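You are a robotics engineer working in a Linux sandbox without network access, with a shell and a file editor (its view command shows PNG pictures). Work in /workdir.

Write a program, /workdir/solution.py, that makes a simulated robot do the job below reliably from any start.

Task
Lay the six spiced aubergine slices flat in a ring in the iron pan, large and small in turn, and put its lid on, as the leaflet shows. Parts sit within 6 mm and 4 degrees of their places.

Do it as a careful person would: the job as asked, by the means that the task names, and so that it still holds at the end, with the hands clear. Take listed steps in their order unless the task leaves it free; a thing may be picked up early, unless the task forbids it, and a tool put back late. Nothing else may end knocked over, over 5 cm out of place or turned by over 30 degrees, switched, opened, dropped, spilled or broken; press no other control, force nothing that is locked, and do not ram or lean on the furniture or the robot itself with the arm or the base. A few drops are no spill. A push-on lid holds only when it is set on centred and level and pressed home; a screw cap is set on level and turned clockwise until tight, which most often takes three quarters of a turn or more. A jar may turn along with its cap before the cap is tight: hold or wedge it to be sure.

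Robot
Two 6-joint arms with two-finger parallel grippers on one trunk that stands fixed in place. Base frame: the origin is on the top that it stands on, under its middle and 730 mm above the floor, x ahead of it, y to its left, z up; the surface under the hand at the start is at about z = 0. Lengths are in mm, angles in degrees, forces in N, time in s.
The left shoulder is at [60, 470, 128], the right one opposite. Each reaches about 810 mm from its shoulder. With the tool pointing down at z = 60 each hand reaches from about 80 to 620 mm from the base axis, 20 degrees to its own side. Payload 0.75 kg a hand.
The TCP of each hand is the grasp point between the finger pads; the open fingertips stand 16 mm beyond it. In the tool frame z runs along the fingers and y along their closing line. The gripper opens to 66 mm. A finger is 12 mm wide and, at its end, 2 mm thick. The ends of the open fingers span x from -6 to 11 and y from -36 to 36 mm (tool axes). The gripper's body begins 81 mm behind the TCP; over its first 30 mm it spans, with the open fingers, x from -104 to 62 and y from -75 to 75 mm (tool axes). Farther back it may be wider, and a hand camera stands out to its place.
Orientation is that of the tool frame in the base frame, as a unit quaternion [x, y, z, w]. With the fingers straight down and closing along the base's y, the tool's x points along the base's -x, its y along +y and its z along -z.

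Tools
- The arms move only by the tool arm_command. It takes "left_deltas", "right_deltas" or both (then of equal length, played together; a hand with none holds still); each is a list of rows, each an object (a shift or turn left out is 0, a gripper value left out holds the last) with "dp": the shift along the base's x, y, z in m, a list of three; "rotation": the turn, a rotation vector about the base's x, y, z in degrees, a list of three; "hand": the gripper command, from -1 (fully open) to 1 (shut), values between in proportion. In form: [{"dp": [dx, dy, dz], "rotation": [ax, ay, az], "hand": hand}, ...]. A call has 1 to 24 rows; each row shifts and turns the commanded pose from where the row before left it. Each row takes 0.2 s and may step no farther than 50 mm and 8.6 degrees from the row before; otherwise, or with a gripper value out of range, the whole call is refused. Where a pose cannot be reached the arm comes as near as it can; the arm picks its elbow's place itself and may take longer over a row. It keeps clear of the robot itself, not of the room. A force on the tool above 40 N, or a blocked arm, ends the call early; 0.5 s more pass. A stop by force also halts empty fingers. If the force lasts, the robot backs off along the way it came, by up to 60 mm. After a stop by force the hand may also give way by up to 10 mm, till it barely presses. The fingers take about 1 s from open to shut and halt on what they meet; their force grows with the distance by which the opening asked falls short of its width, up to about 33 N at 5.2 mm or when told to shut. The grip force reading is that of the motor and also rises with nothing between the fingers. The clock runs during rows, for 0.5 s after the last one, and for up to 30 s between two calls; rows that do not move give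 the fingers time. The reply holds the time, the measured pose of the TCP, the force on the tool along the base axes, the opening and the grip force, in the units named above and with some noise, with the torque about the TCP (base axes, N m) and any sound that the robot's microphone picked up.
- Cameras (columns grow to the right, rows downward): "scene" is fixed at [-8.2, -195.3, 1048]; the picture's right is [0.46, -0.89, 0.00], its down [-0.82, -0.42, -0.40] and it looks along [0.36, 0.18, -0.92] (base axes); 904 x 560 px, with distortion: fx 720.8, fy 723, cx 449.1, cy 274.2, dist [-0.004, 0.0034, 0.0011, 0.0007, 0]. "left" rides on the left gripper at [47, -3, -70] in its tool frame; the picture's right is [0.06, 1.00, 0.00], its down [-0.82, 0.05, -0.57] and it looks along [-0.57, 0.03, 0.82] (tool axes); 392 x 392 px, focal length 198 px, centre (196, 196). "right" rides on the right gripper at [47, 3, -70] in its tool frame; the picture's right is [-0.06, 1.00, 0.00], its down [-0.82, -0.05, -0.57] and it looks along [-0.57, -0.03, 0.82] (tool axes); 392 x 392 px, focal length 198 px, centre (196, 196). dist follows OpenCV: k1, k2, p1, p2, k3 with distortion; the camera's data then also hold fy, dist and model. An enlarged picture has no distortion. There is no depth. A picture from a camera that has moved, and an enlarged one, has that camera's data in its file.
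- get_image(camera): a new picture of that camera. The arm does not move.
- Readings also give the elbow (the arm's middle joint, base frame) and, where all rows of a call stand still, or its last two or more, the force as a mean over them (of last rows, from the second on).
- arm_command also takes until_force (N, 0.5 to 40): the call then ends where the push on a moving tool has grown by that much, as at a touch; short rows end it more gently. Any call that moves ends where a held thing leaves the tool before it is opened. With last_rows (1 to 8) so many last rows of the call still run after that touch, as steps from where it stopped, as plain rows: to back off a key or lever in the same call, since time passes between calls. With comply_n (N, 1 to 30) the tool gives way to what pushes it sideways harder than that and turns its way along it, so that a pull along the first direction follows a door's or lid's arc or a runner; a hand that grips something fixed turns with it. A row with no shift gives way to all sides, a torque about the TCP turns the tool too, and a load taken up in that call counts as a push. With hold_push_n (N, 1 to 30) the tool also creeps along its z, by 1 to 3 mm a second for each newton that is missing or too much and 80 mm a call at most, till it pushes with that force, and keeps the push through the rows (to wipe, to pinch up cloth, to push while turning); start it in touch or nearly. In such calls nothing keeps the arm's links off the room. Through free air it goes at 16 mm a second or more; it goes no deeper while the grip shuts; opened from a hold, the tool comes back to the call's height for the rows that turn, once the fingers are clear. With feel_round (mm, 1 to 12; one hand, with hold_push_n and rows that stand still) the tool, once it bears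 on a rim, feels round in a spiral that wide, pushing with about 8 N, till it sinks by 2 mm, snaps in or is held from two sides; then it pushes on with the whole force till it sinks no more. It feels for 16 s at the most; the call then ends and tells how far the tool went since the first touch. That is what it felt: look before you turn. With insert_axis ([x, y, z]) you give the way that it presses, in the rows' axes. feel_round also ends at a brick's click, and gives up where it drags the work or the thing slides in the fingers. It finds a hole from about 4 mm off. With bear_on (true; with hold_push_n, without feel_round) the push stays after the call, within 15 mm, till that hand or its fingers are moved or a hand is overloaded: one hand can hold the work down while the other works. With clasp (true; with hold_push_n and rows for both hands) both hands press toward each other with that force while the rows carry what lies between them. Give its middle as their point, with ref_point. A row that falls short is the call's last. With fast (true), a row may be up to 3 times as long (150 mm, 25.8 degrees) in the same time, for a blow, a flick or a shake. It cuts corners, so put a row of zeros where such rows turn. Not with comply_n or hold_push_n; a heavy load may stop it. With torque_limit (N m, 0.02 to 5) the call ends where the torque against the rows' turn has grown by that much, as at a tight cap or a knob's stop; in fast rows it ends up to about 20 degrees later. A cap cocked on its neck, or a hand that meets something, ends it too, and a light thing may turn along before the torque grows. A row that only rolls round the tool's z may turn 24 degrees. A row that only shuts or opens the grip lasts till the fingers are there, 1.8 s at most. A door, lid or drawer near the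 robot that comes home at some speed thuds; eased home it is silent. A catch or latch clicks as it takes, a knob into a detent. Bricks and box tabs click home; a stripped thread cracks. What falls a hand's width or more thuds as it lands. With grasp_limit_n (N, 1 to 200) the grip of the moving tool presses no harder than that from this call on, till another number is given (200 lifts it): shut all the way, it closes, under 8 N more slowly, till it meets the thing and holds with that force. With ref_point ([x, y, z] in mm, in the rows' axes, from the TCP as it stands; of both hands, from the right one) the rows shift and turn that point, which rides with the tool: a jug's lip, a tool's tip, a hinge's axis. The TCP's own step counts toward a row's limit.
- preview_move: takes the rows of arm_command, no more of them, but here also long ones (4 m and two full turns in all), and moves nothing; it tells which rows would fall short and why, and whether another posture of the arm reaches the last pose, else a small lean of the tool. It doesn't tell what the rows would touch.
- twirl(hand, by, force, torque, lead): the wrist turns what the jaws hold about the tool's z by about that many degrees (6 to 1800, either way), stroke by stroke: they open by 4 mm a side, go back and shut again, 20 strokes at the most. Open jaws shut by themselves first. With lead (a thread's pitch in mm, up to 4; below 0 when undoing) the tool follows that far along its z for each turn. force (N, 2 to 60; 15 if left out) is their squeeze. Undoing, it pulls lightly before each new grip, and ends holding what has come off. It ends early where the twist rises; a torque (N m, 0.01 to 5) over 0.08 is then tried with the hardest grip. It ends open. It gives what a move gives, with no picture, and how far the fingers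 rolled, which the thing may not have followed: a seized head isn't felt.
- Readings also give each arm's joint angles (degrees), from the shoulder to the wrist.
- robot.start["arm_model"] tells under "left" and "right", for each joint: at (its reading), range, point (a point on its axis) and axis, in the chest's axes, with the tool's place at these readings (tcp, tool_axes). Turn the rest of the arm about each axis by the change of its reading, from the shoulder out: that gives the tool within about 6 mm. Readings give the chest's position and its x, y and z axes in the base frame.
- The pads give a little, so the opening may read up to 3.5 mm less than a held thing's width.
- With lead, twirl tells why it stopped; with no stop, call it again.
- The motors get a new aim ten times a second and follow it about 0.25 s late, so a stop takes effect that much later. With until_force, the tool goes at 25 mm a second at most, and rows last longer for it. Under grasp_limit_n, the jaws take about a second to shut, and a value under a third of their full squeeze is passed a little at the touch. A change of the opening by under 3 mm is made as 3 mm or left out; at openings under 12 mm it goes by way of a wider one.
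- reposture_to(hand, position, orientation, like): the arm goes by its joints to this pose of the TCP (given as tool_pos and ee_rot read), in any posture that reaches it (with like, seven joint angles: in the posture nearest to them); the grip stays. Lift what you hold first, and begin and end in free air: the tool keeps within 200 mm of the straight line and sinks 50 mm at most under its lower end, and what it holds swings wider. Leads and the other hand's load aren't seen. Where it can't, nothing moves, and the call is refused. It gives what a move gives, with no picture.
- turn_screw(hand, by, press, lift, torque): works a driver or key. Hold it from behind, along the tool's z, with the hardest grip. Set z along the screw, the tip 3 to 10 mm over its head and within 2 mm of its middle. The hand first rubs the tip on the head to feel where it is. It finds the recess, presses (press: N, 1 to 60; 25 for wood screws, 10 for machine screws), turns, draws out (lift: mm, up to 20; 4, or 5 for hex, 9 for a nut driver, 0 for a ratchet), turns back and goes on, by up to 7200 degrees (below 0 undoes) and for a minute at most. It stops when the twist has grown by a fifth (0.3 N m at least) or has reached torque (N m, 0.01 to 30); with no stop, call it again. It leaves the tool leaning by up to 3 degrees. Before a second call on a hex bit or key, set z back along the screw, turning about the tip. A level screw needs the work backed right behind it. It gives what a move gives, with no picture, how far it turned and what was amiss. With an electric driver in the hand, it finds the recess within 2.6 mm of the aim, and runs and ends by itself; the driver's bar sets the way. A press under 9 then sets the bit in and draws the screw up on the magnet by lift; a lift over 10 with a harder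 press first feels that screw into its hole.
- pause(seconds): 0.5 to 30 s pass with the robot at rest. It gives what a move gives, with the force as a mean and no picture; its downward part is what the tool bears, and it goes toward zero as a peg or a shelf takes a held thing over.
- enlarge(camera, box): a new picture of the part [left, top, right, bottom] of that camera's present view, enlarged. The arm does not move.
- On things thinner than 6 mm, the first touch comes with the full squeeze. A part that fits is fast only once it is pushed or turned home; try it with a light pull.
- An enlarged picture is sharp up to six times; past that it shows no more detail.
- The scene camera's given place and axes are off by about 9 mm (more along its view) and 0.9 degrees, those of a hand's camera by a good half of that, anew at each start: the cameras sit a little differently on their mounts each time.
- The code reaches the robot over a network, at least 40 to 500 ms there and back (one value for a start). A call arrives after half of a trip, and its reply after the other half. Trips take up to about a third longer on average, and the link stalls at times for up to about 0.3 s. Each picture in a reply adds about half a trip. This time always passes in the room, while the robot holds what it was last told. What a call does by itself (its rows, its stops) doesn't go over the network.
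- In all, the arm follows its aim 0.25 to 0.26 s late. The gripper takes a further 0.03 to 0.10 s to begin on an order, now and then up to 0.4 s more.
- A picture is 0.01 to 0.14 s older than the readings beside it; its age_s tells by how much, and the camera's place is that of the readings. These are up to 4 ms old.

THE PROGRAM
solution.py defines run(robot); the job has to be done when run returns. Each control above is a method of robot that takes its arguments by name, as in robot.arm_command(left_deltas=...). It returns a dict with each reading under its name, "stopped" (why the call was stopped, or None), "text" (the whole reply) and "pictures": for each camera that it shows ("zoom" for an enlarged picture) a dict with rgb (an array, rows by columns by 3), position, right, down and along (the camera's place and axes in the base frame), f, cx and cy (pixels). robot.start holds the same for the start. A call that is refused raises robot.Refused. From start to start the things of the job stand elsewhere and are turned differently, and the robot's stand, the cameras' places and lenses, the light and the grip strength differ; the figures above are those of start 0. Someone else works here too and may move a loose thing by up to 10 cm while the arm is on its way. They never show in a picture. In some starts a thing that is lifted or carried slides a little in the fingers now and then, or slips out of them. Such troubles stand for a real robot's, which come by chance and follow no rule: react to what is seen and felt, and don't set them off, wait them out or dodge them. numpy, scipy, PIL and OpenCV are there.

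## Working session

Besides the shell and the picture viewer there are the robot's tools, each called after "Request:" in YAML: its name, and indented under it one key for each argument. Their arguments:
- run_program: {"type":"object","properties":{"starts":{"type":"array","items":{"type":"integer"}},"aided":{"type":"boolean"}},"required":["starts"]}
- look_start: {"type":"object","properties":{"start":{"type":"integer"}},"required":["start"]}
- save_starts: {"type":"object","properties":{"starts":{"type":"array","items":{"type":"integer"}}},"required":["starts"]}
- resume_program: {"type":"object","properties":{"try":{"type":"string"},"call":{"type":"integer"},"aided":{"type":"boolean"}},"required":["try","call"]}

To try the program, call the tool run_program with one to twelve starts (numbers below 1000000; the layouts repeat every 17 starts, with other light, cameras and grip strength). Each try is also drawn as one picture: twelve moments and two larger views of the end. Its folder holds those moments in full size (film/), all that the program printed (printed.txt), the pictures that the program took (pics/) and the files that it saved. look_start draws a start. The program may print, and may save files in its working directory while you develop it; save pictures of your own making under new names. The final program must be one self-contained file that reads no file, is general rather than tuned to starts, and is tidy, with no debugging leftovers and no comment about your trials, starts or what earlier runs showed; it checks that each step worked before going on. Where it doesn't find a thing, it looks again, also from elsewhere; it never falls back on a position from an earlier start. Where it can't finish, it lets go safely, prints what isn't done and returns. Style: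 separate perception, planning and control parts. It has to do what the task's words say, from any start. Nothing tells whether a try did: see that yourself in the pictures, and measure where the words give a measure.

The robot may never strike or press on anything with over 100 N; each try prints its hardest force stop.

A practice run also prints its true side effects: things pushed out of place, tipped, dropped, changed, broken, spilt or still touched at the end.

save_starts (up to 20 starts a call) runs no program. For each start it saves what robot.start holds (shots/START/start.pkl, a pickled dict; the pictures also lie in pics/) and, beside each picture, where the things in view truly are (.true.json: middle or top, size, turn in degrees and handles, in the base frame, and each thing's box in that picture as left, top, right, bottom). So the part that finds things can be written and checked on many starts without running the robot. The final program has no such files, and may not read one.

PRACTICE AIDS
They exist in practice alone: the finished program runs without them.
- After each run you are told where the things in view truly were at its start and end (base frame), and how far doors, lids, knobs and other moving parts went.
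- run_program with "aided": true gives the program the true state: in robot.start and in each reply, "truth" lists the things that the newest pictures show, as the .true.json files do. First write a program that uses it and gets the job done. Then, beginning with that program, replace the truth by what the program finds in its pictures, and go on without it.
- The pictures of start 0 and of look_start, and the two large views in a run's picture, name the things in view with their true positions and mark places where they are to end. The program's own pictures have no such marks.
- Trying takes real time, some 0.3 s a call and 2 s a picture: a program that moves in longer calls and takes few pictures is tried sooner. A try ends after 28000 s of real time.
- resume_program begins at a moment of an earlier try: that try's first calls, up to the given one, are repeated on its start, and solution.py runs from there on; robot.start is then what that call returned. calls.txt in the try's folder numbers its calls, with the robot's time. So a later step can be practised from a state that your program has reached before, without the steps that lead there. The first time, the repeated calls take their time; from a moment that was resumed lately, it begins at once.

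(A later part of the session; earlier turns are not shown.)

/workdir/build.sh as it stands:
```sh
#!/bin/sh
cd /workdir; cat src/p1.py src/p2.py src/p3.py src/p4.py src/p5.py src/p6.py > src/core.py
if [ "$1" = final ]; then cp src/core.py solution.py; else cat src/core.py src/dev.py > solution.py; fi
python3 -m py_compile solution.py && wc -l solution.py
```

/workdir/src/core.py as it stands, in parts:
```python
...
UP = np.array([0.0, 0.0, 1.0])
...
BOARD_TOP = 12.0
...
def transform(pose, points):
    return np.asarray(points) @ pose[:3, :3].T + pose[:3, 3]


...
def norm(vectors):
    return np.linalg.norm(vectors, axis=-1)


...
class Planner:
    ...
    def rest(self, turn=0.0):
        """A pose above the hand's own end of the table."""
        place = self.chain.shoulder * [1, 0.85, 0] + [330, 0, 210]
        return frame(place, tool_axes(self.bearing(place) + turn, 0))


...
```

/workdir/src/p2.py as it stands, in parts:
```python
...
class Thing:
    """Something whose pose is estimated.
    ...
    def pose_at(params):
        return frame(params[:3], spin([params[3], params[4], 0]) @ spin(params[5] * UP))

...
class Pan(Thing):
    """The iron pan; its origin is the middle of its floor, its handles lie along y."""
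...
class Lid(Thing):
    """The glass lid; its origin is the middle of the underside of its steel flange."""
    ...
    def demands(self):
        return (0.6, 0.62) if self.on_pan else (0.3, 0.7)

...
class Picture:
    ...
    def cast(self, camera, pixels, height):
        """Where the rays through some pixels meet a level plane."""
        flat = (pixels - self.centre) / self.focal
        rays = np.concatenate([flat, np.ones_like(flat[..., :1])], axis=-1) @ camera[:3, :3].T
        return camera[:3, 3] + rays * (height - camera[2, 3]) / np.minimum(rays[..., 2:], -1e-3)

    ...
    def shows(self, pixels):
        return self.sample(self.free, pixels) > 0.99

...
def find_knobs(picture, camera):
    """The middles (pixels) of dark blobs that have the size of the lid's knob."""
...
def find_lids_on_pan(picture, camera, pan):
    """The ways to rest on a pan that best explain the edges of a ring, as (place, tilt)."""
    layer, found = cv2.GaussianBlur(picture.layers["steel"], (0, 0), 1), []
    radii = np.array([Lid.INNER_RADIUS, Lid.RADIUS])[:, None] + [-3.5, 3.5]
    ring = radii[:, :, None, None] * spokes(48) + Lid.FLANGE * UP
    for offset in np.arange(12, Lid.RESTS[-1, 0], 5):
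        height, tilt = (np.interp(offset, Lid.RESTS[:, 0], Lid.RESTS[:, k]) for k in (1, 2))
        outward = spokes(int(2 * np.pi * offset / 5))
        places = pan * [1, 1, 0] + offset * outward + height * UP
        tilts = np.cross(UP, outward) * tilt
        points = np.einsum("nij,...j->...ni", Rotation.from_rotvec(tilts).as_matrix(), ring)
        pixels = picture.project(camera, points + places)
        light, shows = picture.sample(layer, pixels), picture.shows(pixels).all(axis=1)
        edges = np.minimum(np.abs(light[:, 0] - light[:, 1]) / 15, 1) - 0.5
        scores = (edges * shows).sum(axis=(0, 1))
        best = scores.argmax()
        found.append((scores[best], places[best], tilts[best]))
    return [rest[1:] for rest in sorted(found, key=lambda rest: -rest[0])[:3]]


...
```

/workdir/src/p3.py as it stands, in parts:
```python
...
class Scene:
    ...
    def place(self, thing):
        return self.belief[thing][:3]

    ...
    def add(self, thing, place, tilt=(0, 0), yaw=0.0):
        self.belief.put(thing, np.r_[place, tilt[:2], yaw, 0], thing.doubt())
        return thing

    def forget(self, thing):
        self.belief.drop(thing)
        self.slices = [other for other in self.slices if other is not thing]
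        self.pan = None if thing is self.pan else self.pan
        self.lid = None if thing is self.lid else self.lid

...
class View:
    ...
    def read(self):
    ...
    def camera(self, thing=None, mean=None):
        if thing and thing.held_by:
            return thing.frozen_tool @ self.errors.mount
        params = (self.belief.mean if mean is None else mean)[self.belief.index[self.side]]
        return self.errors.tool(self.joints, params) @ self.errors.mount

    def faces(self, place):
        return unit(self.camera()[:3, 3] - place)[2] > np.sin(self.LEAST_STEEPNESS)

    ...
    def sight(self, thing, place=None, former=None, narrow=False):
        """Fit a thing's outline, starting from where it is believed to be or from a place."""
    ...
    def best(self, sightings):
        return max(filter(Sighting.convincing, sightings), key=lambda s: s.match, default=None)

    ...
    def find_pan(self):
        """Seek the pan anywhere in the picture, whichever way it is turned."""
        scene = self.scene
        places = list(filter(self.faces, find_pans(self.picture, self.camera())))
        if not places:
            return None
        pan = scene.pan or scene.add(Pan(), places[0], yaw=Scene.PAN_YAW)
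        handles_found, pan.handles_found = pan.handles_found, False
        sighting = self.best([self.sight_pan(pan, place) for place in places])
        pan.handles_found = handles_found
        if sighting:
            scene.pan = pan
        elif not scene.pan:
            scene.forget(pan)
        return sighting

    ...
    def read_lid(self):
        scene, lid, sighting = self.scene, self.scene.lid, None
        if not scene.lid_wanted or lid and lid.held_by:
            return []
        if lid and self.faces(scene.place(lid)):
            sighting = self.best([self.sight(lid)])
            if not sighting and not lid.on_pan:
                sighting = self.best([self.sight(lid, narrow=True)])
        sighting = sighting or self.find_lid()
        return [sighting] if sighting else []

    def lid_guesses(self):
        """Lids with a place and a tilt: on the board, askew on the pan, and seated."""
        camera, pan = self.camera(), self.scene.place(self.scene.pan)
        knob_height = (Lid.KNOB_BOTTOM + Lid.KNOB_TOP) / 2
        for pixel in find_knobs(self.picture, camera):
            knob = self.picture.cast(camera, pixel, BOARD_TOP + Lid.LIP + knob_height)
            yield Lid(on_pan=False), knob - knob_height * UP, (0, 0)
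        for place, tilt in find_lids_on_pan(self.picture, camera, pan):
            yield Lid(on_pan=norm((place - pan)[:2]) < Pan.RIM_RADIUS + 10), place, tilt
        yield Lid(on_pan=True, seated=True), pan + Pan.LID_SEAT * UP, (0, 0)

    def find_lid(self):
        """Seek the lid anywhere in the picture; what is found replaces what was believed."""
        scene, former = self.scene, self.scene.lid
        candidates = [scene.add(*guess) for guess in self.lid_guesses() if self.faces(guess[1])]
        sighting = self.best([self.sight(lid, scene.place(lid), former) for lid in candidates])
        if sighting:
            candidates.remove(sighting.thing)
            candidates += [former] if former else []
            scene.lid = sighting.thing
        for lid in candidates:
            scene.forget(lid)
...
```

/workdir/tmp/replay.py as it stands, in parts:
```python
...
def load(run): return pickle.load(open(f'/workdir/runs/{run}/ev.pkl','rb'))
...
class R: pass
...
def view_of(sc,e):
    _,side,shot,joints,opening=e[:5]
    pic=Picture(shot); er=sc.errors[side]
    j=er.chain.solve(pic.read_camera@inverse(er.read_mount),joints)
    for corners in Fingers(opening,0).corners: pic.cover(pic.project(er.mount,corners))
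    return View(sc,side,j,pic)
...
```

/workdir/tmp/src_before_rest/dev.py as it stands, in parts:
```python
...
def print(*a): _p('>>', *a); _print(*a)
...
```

View /workdir/tmp/a.png

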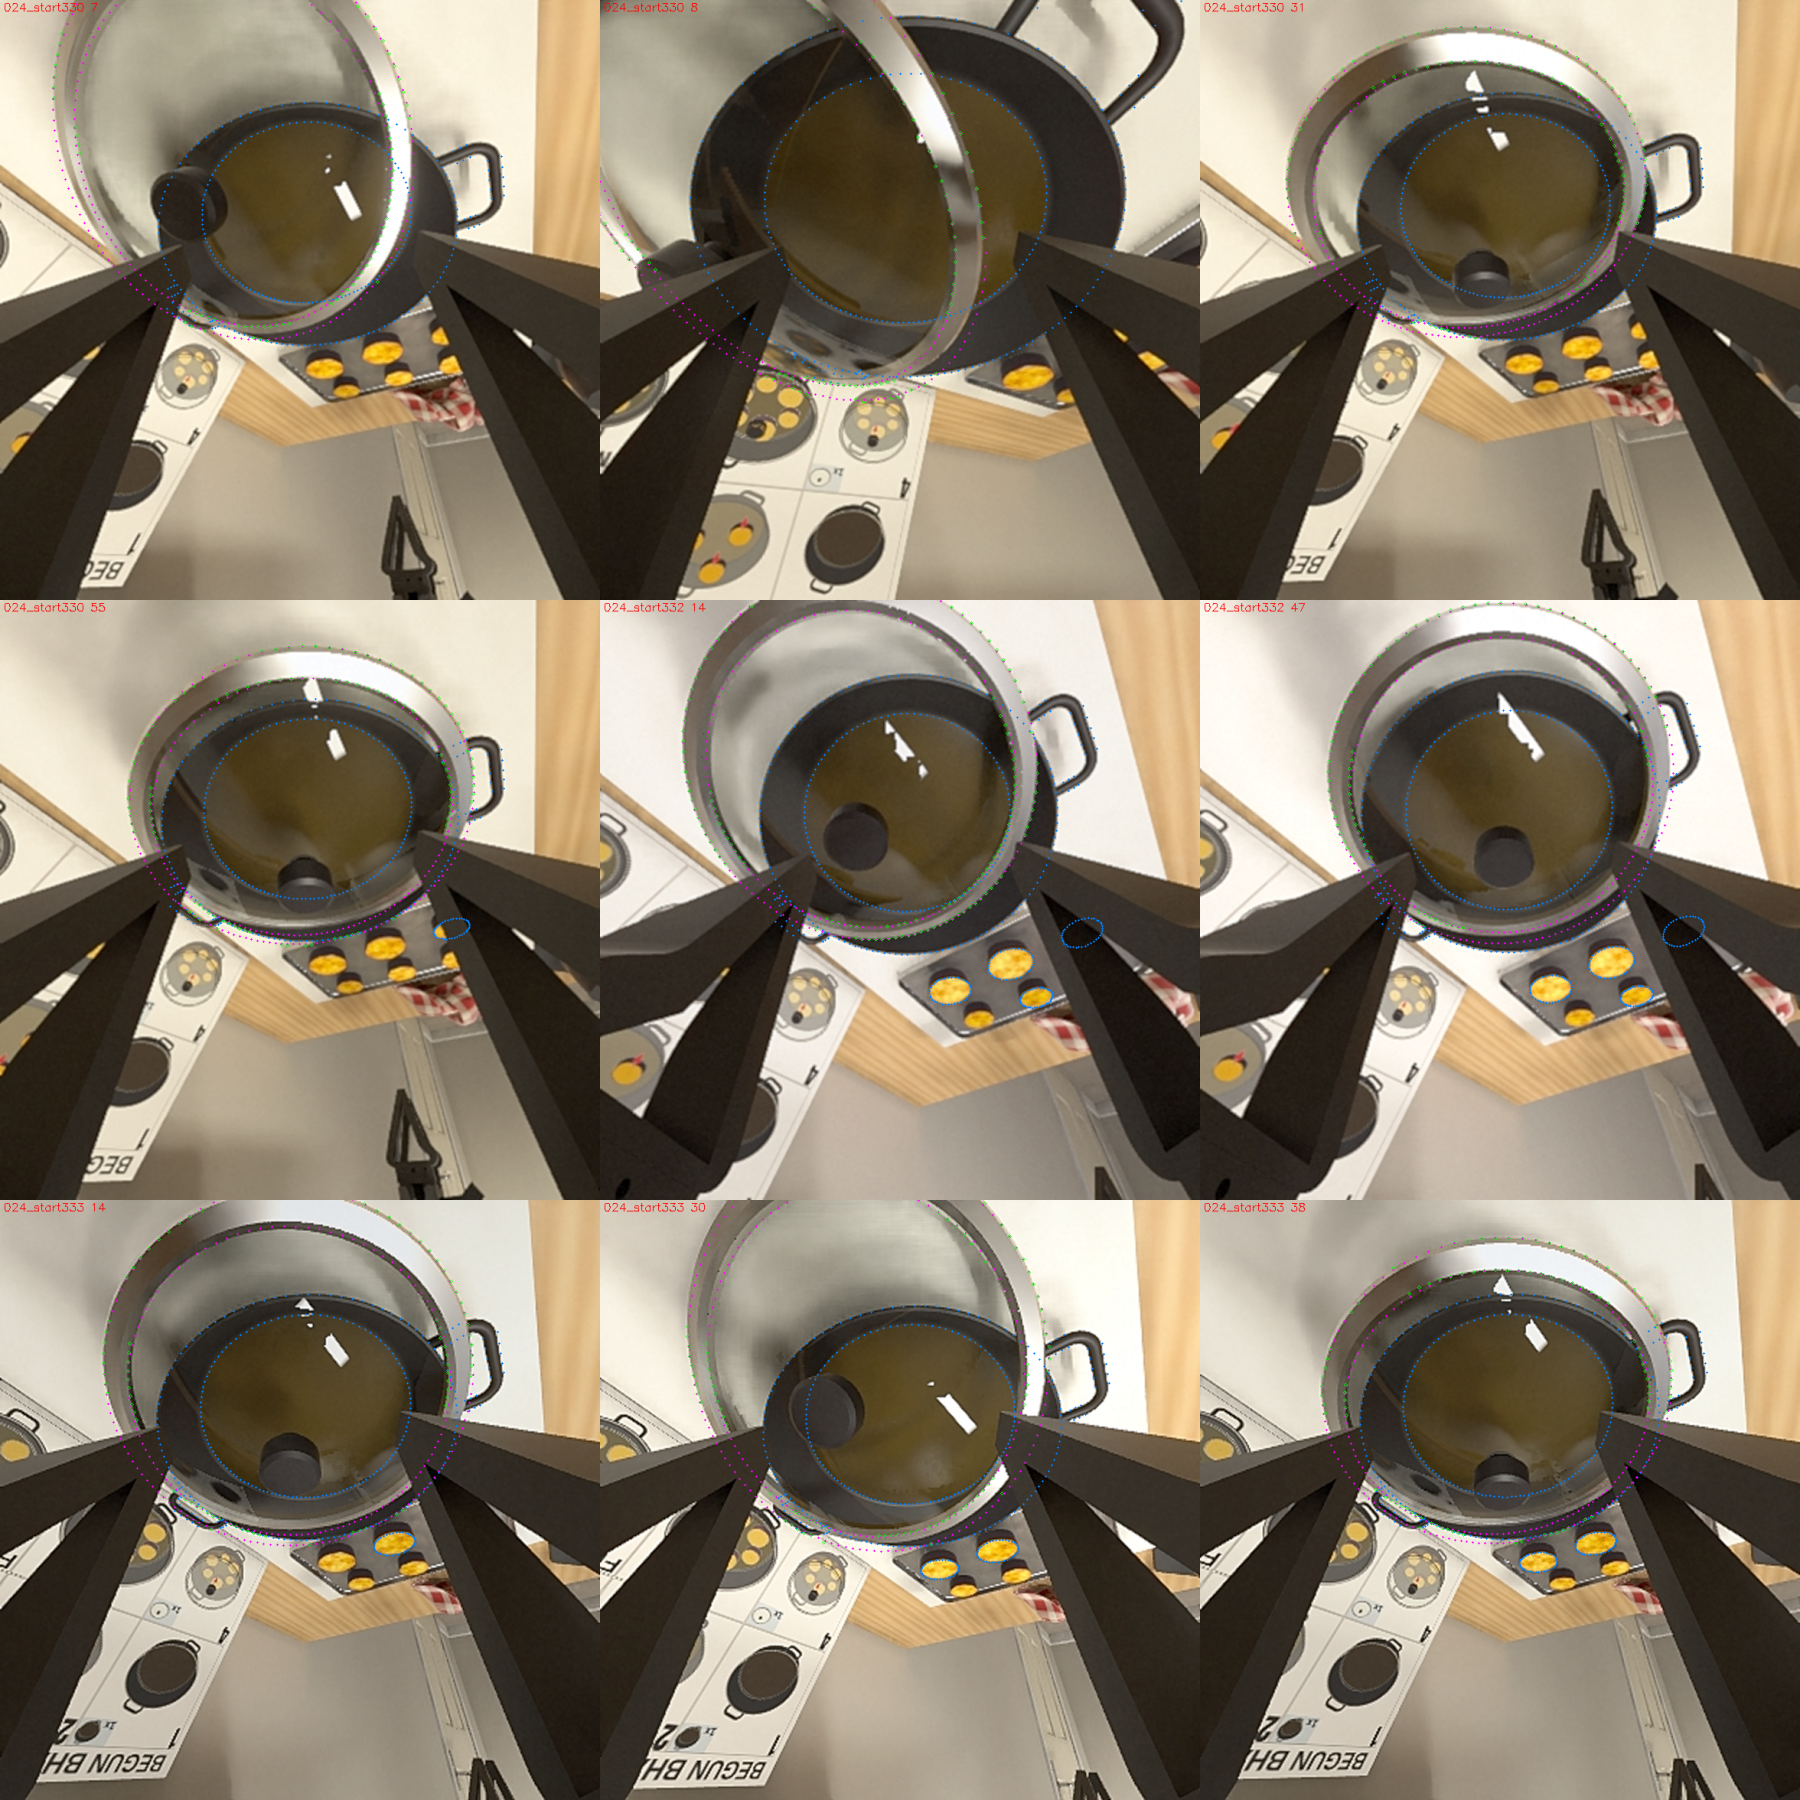

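```bash
cd /workdir/tmp; cat > lidlab3.py <<'P'
from replay import *
DATA=pickle.load(open(sys.argv[1],'rb')); last=None; ims=[]
for run,k,sc,e,P,dd in DATA:
    if '331' in run and k>14: continue
    v=view_of(sc,e); G=find_lids_on_pan(v.picture,v.camera(),sc.place(sc.pan)); R=[]
    for p,t in G:
        lid=sc.add(Lid(norm((p-sc.place(sc.pan))[:2])<132),p,t); s=v.sight(lid,sc.place(lid),narrow=True)
        if s.seen>0: R.append((s.match,s.seen,norm(transform(Thing.pose_at(s.params),[0,0,43])-transform(P,[0,0,43])),s))
        sc.forget(lid)
    if (run,round(dd))!=last: print('\n',run[-3:],round(dd),end=': ')
    last=(run,round(dd))
    if not R: continue
    m,se,er,s=max(R,key=lambda r:r[0])
    print('%d e%.0f %.0f/%.0f'%(k,er,100*se,100*m),end=' | ')
P
./lim lidlab3.py lidlab_a.pkl
```

```text
 330 325: 1 e289 55/37 | 2 e553 26/43 | 3 e553 100/48 | 
 330 100: 7 e1 70/82 | 8 e2 50/71 | 9 e47 46/80 | 10 e4 42/71 | 11 e2 100/69 | 12 e2 70/82 | 13 e2 47/81 | 14 e3 34/87 | 
 330 89: 15 e1 75/75 | 16 e1 58/83 | 17 e56 52/64 | 18 e5 35/76 | 19 e2 100/74 | 20 e2 80/70 | 21 e4 46/78 | 22 e1 37/84 | 
 330 121: 23 e1 58/73 | 24 e1 35/88 | 25 e1 34/88 | 26 e3 22/50 | 27 e4 95/79 | 28 e1 57/73 | 29 e11 51/65 | 30 e115 73/53 | 
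 330 33: 31 e1 85/85 | 32 e1 59/75 | 33 e2 54/72 | 34 e189 44/58 | 35 e2 100/65 | 36 e1 82/86 | 37 e1 48/92 | 38 e1 40/91 | 
 330 27: 39 e1 83/85 | 40 e2 66/67 | 41 e1 62/76 | 42 e179 26/43 | 43 e3 100/64 | 44 e1 82/83 | 45 e2 51/91 | 46 e2 40/88 | 
 330 89: 47 e1 69/81 | 48 e6 47/78 | 49 e49 48/69 | 50 e2 23/76 | 51 e5 100/69 | 52 e1 67/79 | 53 e3 47/78 | 54 e1 35/83 | 
 330 22: 55 e1 83/88 | 56 e1 62/69 | 57 e4 56/79 | 58 e224 51/47 | 59 e2 100/67 | 60 e1 82/87 | 61 e2 55/97 | 62 e2 39/87 | 
 331 300: 0 e295 75/42 | 1 e519 24/48 | 2 e540 100/50 | 3 e369 26/55 | 
 331 91: 6 e2 66/67 | 7 e1 49/75 | 8 e1 43/85 | 9 e3 35/52 | 10 e2 84/79 | 11 e2 65/71 | 12 e82 65/62 | 13 e17 39/72 | 
 331 92: 14 e3 48/64 | 
 332 321: 0 e317 82/36 | 1 e538 27/51 | 2 e555 100/52 | 3 e282 51/42 | 
 332 88: 6 e2 75/78 | 7 e1 62/73 | 8 e1 51/90 | 9 e5 62/61 | 10 e1 58/81 | 11 e1 76/76 | 12 e2 57/76 | 13 e6 50/62 | 
 332 51: 14 e0 80/72 | 15 e1 47/82 | 16 e2 52/91 | 17 e1 51/83 | 18 e1 64/89 | 19 e0 80/71 | 20 e2 57/90 | 21 e2 50/86 | 
 332 13: 22 e2 82/82 | 23 e1 66/84 | 24 e4 62/76 | 25 e22 48/38 | 26 e2 76/87 | 27 e2 82/78 | 28 e1 57/91 | 29 e1 59/93 | 30 e2 50/89 | 
 332 124: 31 e1 60/74 | 32 e2 35/88 | 33 e2 43/85 | 34 e3 66/56 | 35 e1 74/75 | 36 e2 59/74 | 37 e1 55/77 | 38 e2 47/72 | 
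 332 98: 39 e3 64/69 | 40 e3 43/87 | 41 e1 44/80 | 42 e3 52/51 | 43 e1 72/83 | 44 e3 65/70 | 45 e96 79/49 | 46 e93 73/46 | 
 332 22: 47 e1 84/79 | 48 e1 59/92 | 49 e1 60/92 | 50 e2 42/72 | 51 e0 74/84 | 52 e1 83/80 | 53 e1 57/97 | 54 e1 47/96 | 
 332 47: 55 e1 81/76 | 56 e1 55/56 | 57 e1 54/97 | 58 e2 52/87 | 59 e2 66/91 | 60 e1 80/73 | 61 e1 58/88 | 62 e19 54/73 | 
 333 329: 0 e576 68/51 | 1 e453 92/37 | 2 e559 100/57 | 3 e440 73/45 | 
 333 124: 6 e1 55/77 | 7 e2 33/86 | 8 e2 32/83 | 9 e4 44/45 | 10 e3 100/79 | 11 e1 54/76 | 12 e1 47/89 | 13 e108 69/55 | 
 333 41: 14 e5 77/69 | 15 e18 60/57 | 16 e1 49/87 | 17 e193 26/58 | 18 e3 100/86 | 19 e5 78/69 | 20 e1 48/96 | 21 e23 38/91 | 
 333 17: 22 e2 79/91 | 23 e1 65/74 | 24 e4 57/76 | 25 e173 26/49 | 26 e4 100/76 | 27 e2 78/86 | 28 e2 50/96 | 29 e2 35/95 | 
 333 87: 30 e7 67/73 | 31 e7 47/73 | 32 e13 43/80 | 33 e2 39/79 | 34 e4 100/70 | 35 e1 68/81 | 36 e13 44/86 | 37 e4 34/82 | 
 333 23: 38 e2 80/85 | 39 e1 61/55 | 40 e4 53/87 | 41 e180 25/55 | 42 e3 100/71 | 43 e2 78/82 | 44 e19 46/97 | 45 e1 36/95 | 
 333 90: 46 e10 62/80 | 47 e15 40/65 | 48 e26 41/69 | 49 e2 25/64 | 50 e7 100/78 | 51 e10 63/78 | 52 e30 51/80 | 53 e2 32/85 | 
 333 100: 54 e2 64/75 | 55 e3 44/76 | 56 e57 46/73 | 57 e3 48/71 | 58 e7 100/68 | 59 e7 61/76 | 60 e3 45/79 | 61 e6 36/77 | 
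```

```bash
cd /workdir; python3 - <<'P'
p='src/p2.py'; s=open(p).read()
s=s.replace("return (0.6, 0.62) if self.on_pan else (0.3, 0.7)","return (0.6, 0.62) if self.seated else (0.3, 0.7)")
old='''        found.append((scores[best], places[best], tilts[best]))
    return [rest[1:] for rest in sorted(found, key=lambda rest: -rest[0])[:3]]
'''
new='''        found.append((scores[best], shows[..., best, :].mean(), places[best], tilts[best]))
    found.sort(key=lambda rest: -rest[0])
    return [(place, tilt) for _, seen, place, tilt in found[:3] if seen > 0.55]
'''
assert old in s
s=s.replace(old,new)
s=s.replace("shows[..., best, :].mean()","shows[..., best].mean()")
open(p,'w').write(s)
p='src/p3.py'; s=open(p).read()
old=s[s.index("            sighting = self.best([self.sight(lid)])\n"):s.index("        sighting = sighting or self.find_lid()")]
new='''            sighting = self.best([self.sight(lid, narrow=narrow) for narrow in (False, True)])
'''
s=s.replace(old,new)
old=s[s.index("    def lid_guesses(self):"):s.index("        if sighting:\n            candidates.remove")]
new='''    def lid_guesses(self):
        """(lid, place, tilt, whether that is close) on the board, askew on the pan, and seated."""
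        camera, pan = self.camera(), self.scene.place(self.scene.pan)
        knob_height = (Lid.KNOB_BOTTOM + Lid.KNOB_TOP) / 2
        for pixel in find_knobs(self.picture, camera):
            knob = self.picture.cast(camera, pixel, BOARD_TOP + Lid.LIP + knob_height)
            yield Lid(on_pan=False), knob - knob_height * UP, (0, 0), False
        for place, tilt in find_lids_on_pan(self.picture, camera, pan):
            yield Lid(on_pan=norm((place - pan)[:2]) < Pan.RIM_RADIUS + 10), place, tilt, True
        yield Lid(on_pan=True, seated=True), pan + Pan.LID_SEAT * UP, (0, 0), True

    def find_lid(self):
        """Seek the lid anywhere in the picture; what is found replaces what was believed."""
        scene, former = self.scene, self.scene.lid
        candidates, sightings = [], []
        for lid, place, tilt, close in self.lid_guesses():
            if self.faces(place):
                candidates.append(scene.add(lid, place, tilt))
                sightings.append(self.sight(lid, place, former, narrow=close))
        sighting = self.best(sightings)
'''
s=s.replace(old,new)
open(p,'w').write(s)
P
./build.sh; cd tmp; ./lim lidlab.py '024*' > o1.txt & cd /workdir/tmp; ./lim lidlab.py '023*' > o2.txt; wait; cat o1.txt o2.txt
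```

```text
1849 solution.py
024_start330 
  [325,0] 4:0.90(3) 5:0.97(4) 6:1.00(4) 
  [100,20] 7:P0.80(1) 8:P0.80(1) 9:P0.85(1) 10:- 11:- 12:P0.81(1) 13:P0.82(1) 14:P0.83(1) 
  [89,22] 15:P0.76(1) 16:P0.80(1) 17:P0.83(1) 18:- 19:P0.74(1) 20:- 21:P0.79(1) 22:P0.83(1) 
  [121,18] 23:P0.73(1) 24:P0.88(1) 25:P0.87(1) 26:- 27:P0.78(1) 28:P0.73(1) 29:P0.89(2) 30:P0.82(2) 
  [33,9] 31:P0.84(1) 32:P0.72(2) 33:P0.74(2) 34:- 35:- 36:P0.84(1) 37:P0.93(1) 38:P0.88(1) 
  [27,7] 39:P0.84(1) 40:- 41:P0.72(1) 42:- 43:- 44:P0.81(1) 45:P0.89(1) 46:P0.85(1) 
  [89,22] 47:P0.83(1) 48:P0.79(1) 49:P0.77(1) 50:- 51:- 52:P0.81(1) 53:P0.79(1) 54:P0.81(1) 
  [22,6] 55:P0.89(1) 56:- 57:P0.74(1) 58:- 59:- 60:P0.87(1) 61:P0.97(1) 62:P0.88(1) 19s
024_start331 
  [300,0] 3:0.96(3) 4:0.97(4) 5:1.00(4) 
  [91,21] 6:- 7:- 8:- 9:- 10:P0.79(2) 11:P0.71(2) 12:P0.80(2) 13:P0.83(2) 14:- 15:- 16:- 17:- 18:- 19:- 20:P0.76(2) 21:P0.86(1) 22:- 23:- 24:- 25:P0.75(1) 26:- 27:- 28:- 29:P0.75(5) 30:- 31:P0.72(1) 32:- 33:P0.76(1) 34:- 35:- 36:- 37:- 38:- 39:- 40:P0.74(1) 41:- 42:P0.75(1) 43:- 44:P0.74(1) 45:- 46:- 47:- 48:- 49:- 50:P0.75(1) 51:P0.88(1) 52:- 53:P0.72(1) 54:- 55:- 56:- 57:- 58:- 59:P0.77(1) 60:P0.87(1) 61:- 62:- 63:- 64:- 65:- 66:- 67:P0.73(1) 68:- 69:P0.80(1) 70:- 26s
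024_start332 
  [321,0] 3:1.00(4) 4:0.95(4) 5:0.98(4) 
  [88,21] 6:P0.78(1) 7:- 8:P0.89(2) 9:- 10:P0.80(2) 11:P0.77(2) 12:P0.77(2) 13:P0.70(2) 
  [51,0] 14:P0.70(1) 15:P0.85(1) 16:P0.92(1) 17:P0.83(1) 18:P0.90(1) 19:P0.71(1) 20:P0.88(1) 21:P0.88(1) 
  [13,4] 22:P0.81(2) 23:P0.87(2) 24:P0.92(1) 25:P0.76(2) 26:P0.80(1) 27:P0.84(1) 28:P0.93(1) 29:P0.93(1) 30:P0.90(2) 
  [124,18] 31:P0.74(1) 32:P0.86(1) 33:P0.84(1) 34:- 35:P0.75(1) 36:P0.75(1) 37:P0.77(1) 38:P0.73(1) 
  [98,20] 39:- 40:- 41:- 42:- 43:P0.81(1) 44:- 45:P0.85(1) 46:P0.77(1) 
  [22,6] 47:P0.79(1) 48:P0.90(2) 49:P0.92(1) 50:- 51:P0.85(1) 52:P0.82(1) 53:P0.95(1) 54:P0.97(1) 
  [47,0] 55:P0.76(1) 56:P0.80(1) 57:P0.98(1) 58:P0.86(1) 59:P0.89(1) 60:P0.74(1) 61:P0.88(1) 62:P0.90(1) 13s
024_start333 
  [329,0] 3:0.97(1) 4:0.97(1) 5:1.00(1) 
  [124,18] 6:- 7:- 8:- 9:- 10:P0.79(3) 11:P0.74(2) 12:P0.87(2) 13:P0.71(2) 
  [41,0] 14:P0.71(5) 15:- 16:P0.88(4) 17:- 18:P0.83(3) 19:P0.75(3) 20:P0.97(3) 21:P0.93(3) 
  [17,5] 22:P0.91(2) 23:P0.73(1) 24:- 25:- 26:P0.75(2) 27:P0.88(2) 28:P0.96(2) 29:P0.92(2) 
  [87,22] 30:P0.79(1) 31:P0.72(1) 32:P0.80(2) 33:P0.74(1) 34:P0.71(2) 35:P0.80(2) 36:P0.86(2) 37:P0.78(2) 
  [23,6] 38:P0.82(2) 39:- 40:P0.76(2) 41:- 42:P0.70(2) 43:P0.84(2) 44:P0.96(2) 45:P0.93(2) 
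  [90,21] 46:P0.81(9) 47:- 48:P0.88(8) 49:- 50:P0.77(3) 51:P0.77(3) 52:P0.85(3) 53:P0.87(2) 
  [100,20] 54:P0.75(2) 55:P0.78(2) 56:P0.87(2) 57:- 58:- 59:P0.80(2) 60:P0.80(2) 61:P0.84(2) 12s
023_start320 
  [370,0] 40:0.97(8) 41:0.99(8) 42:0.98(7) 43:1.00(6) 
  [167,16] 44:- 45:- 46:- 47:0.87(3) 48:0.71(13) 49:0.87(4) 50:0.94(3) 51:- 52:0.94(3) 53:0.97(3) 54:0.86(2) 55:0.86(2) 
  [0,0] 58:S0.87(1) 59:S0.87(1) 14s
023_start321 
  [320,0] 44:0.91(5) 45:1.00(5) 46:0.96(5) 47:0.98(5) 
  [87,22] 48:- 49:- 50:- 51:- 52:- 53:- 54:- 55:- 56:- 57:- 58:- 59:- 60:- 61:- 62:- 63:- 64:- 65:- 66:P0.78(1) 67:P0.70(1) 68:- 69:- 70:- 22s
023_start322 
  [350,0] 40:0.93(8) 41:0.99(7) 42:0.95(7) 43:0.99(7) 
  [143,17] 44:0.95(4) 45:0.83(4) 46:- 47:0.94(3) 48:0.77(3) 49:0.78(3) 
  [1,0] 52:S0.90(2) 53:S0.82(2) 11s
023_start323 
  [301,0] 40:0.91(2) 41:0.97(2) 42:0.96(2) 43:0.99(3) 
  [150,16] 44:0.97(0) 45:- 46:- 47:0.88(0) 48:0.87(0) 49:0.82(0) 
  [2,0] 52:S0.76(1) 53:S0.79(1) 9s
023_start324 
  [295,0] 44:0.92(1) 45:0.89(2) 46:0.98(2) 47:1.00(2) 
  [159,16] 48:- 49:- 50:- 51:0.81(12) 52:0.78(11) 53:0.70(9) 54:0.74(4) 55:- 56:0.95(2) 57:0.85(2) 58:0.81(1) 59:0.85(1) 
  [1,0] 62:S0.78(2) 63:S0.84(1) 13s
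023_start325 
  [366,0] 40:0.96(4) 41:0.97(4) 42:0.96(4) 43:1.00(4) 
  [139,17] 44:0.97(2) 45:0.93(2) 46:0.96(2) 47:0.90(2) 48:0.74(2) 49:0.78(2) 
  [2,0] 52:S0.82(1) 53:S0.80(1) 12s
023_start326 
  [338,0] 40:0.99(2) 41:0.98(2) 42:0.97(1) 43:1.00(1) 
  [85,22] 44:- 45:- 46:- 47:- 48:- 49:- 50:- 51:- 52:- 53:- 54:- 55:- 56:- 57:- 58:- 59:- 60:- 61:P0.72(1) 62:- 63:- 64:- 65:- 66:- 67:- 68:P0.71(1) 69:- 70:- 26s
023_start327 
  [356,0] 40:- 41:0.70(7) 42:- 43:0.95(7) 44:0.97(7) 45:1.00(8) 
  [157,16] 46:0.96(3) 47:- 48:- 49:0.97(3) 50:0.77(3) 51:0.84(3) 
  [1,0] 54:S0.88(1) 55:S0.89(1) 13s
```

```bash
cd /workdir; ls; wc -l src/*.py; cat build.sh; cat mkfault.sh; ls tmp | head -80; ls tries 2>/dev/null | tail -30
```

```text
__pycache__
build.sh
mkfault.sh
pics
runs
shots
solution.py
src
start0
tmp
  1776 src/core.py
    73 src/dev.py
    48 src/faults.py
    33 src/lab.py
   132 src/p1.py
   486 src/p2.py
   432 src/p3.py
   199 src/p4.py
   257 src/p5.py
   270 src/p6.py
  3706 total
#!/bin/sh
cd /workdir; cat src/p1.py src/p2.py src/p3.py src/p4.py src/p5.py src/p6.py > src/core.py
if [ "$1" = final ]; then cp src/core.py solution.py; else cat src/core.py src/dev.py > solution.py; fi
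python3 -m py_compile solution.py && wc -l solution.py
#!/bin/sh
cd /workdir; ./build.sh >/dev/null; python3 - "$1" <<'P'
import sys
open('solution.py','a').write(open('src/faults.py').read().replace('%PLANS%',sys.argv[1]))
P
python3 -m py_compile solution.py && wc -l solution.py
a.png
a1.py
a2.py
a3.py
a4.py
a5.py
a6.py
a7.py
a8.py
a9.py
corr.pkl
corr.py
corr2.pkl
corr2.py
corr3.py
dbg.py
ev.py
exp_head.py
exp_joint.py
exp_joint2.py
fing.pkl
gl.py
jp.py
jp2.py
leaf.png
leaf.py
lib.py
lidall.py
lidchk.py
liddraw.py
lidfit.py
lidfit2.py
lidfit3.py
lidlab.py
lidlab2.py
lidlab3.py
lidlab_a.pkl
lids.pkl
lidvar.py
lim
m0.png
m1.png
mnt.py
mnt2.py
mont.py
o1.txt
o2.txt
pan.py
poses.pkl
replay.py
replay0.py
s.png
s2.png
s_15.png
s_t4.png
score.py
sheet.py
src_before_rest
unwrap.py
```

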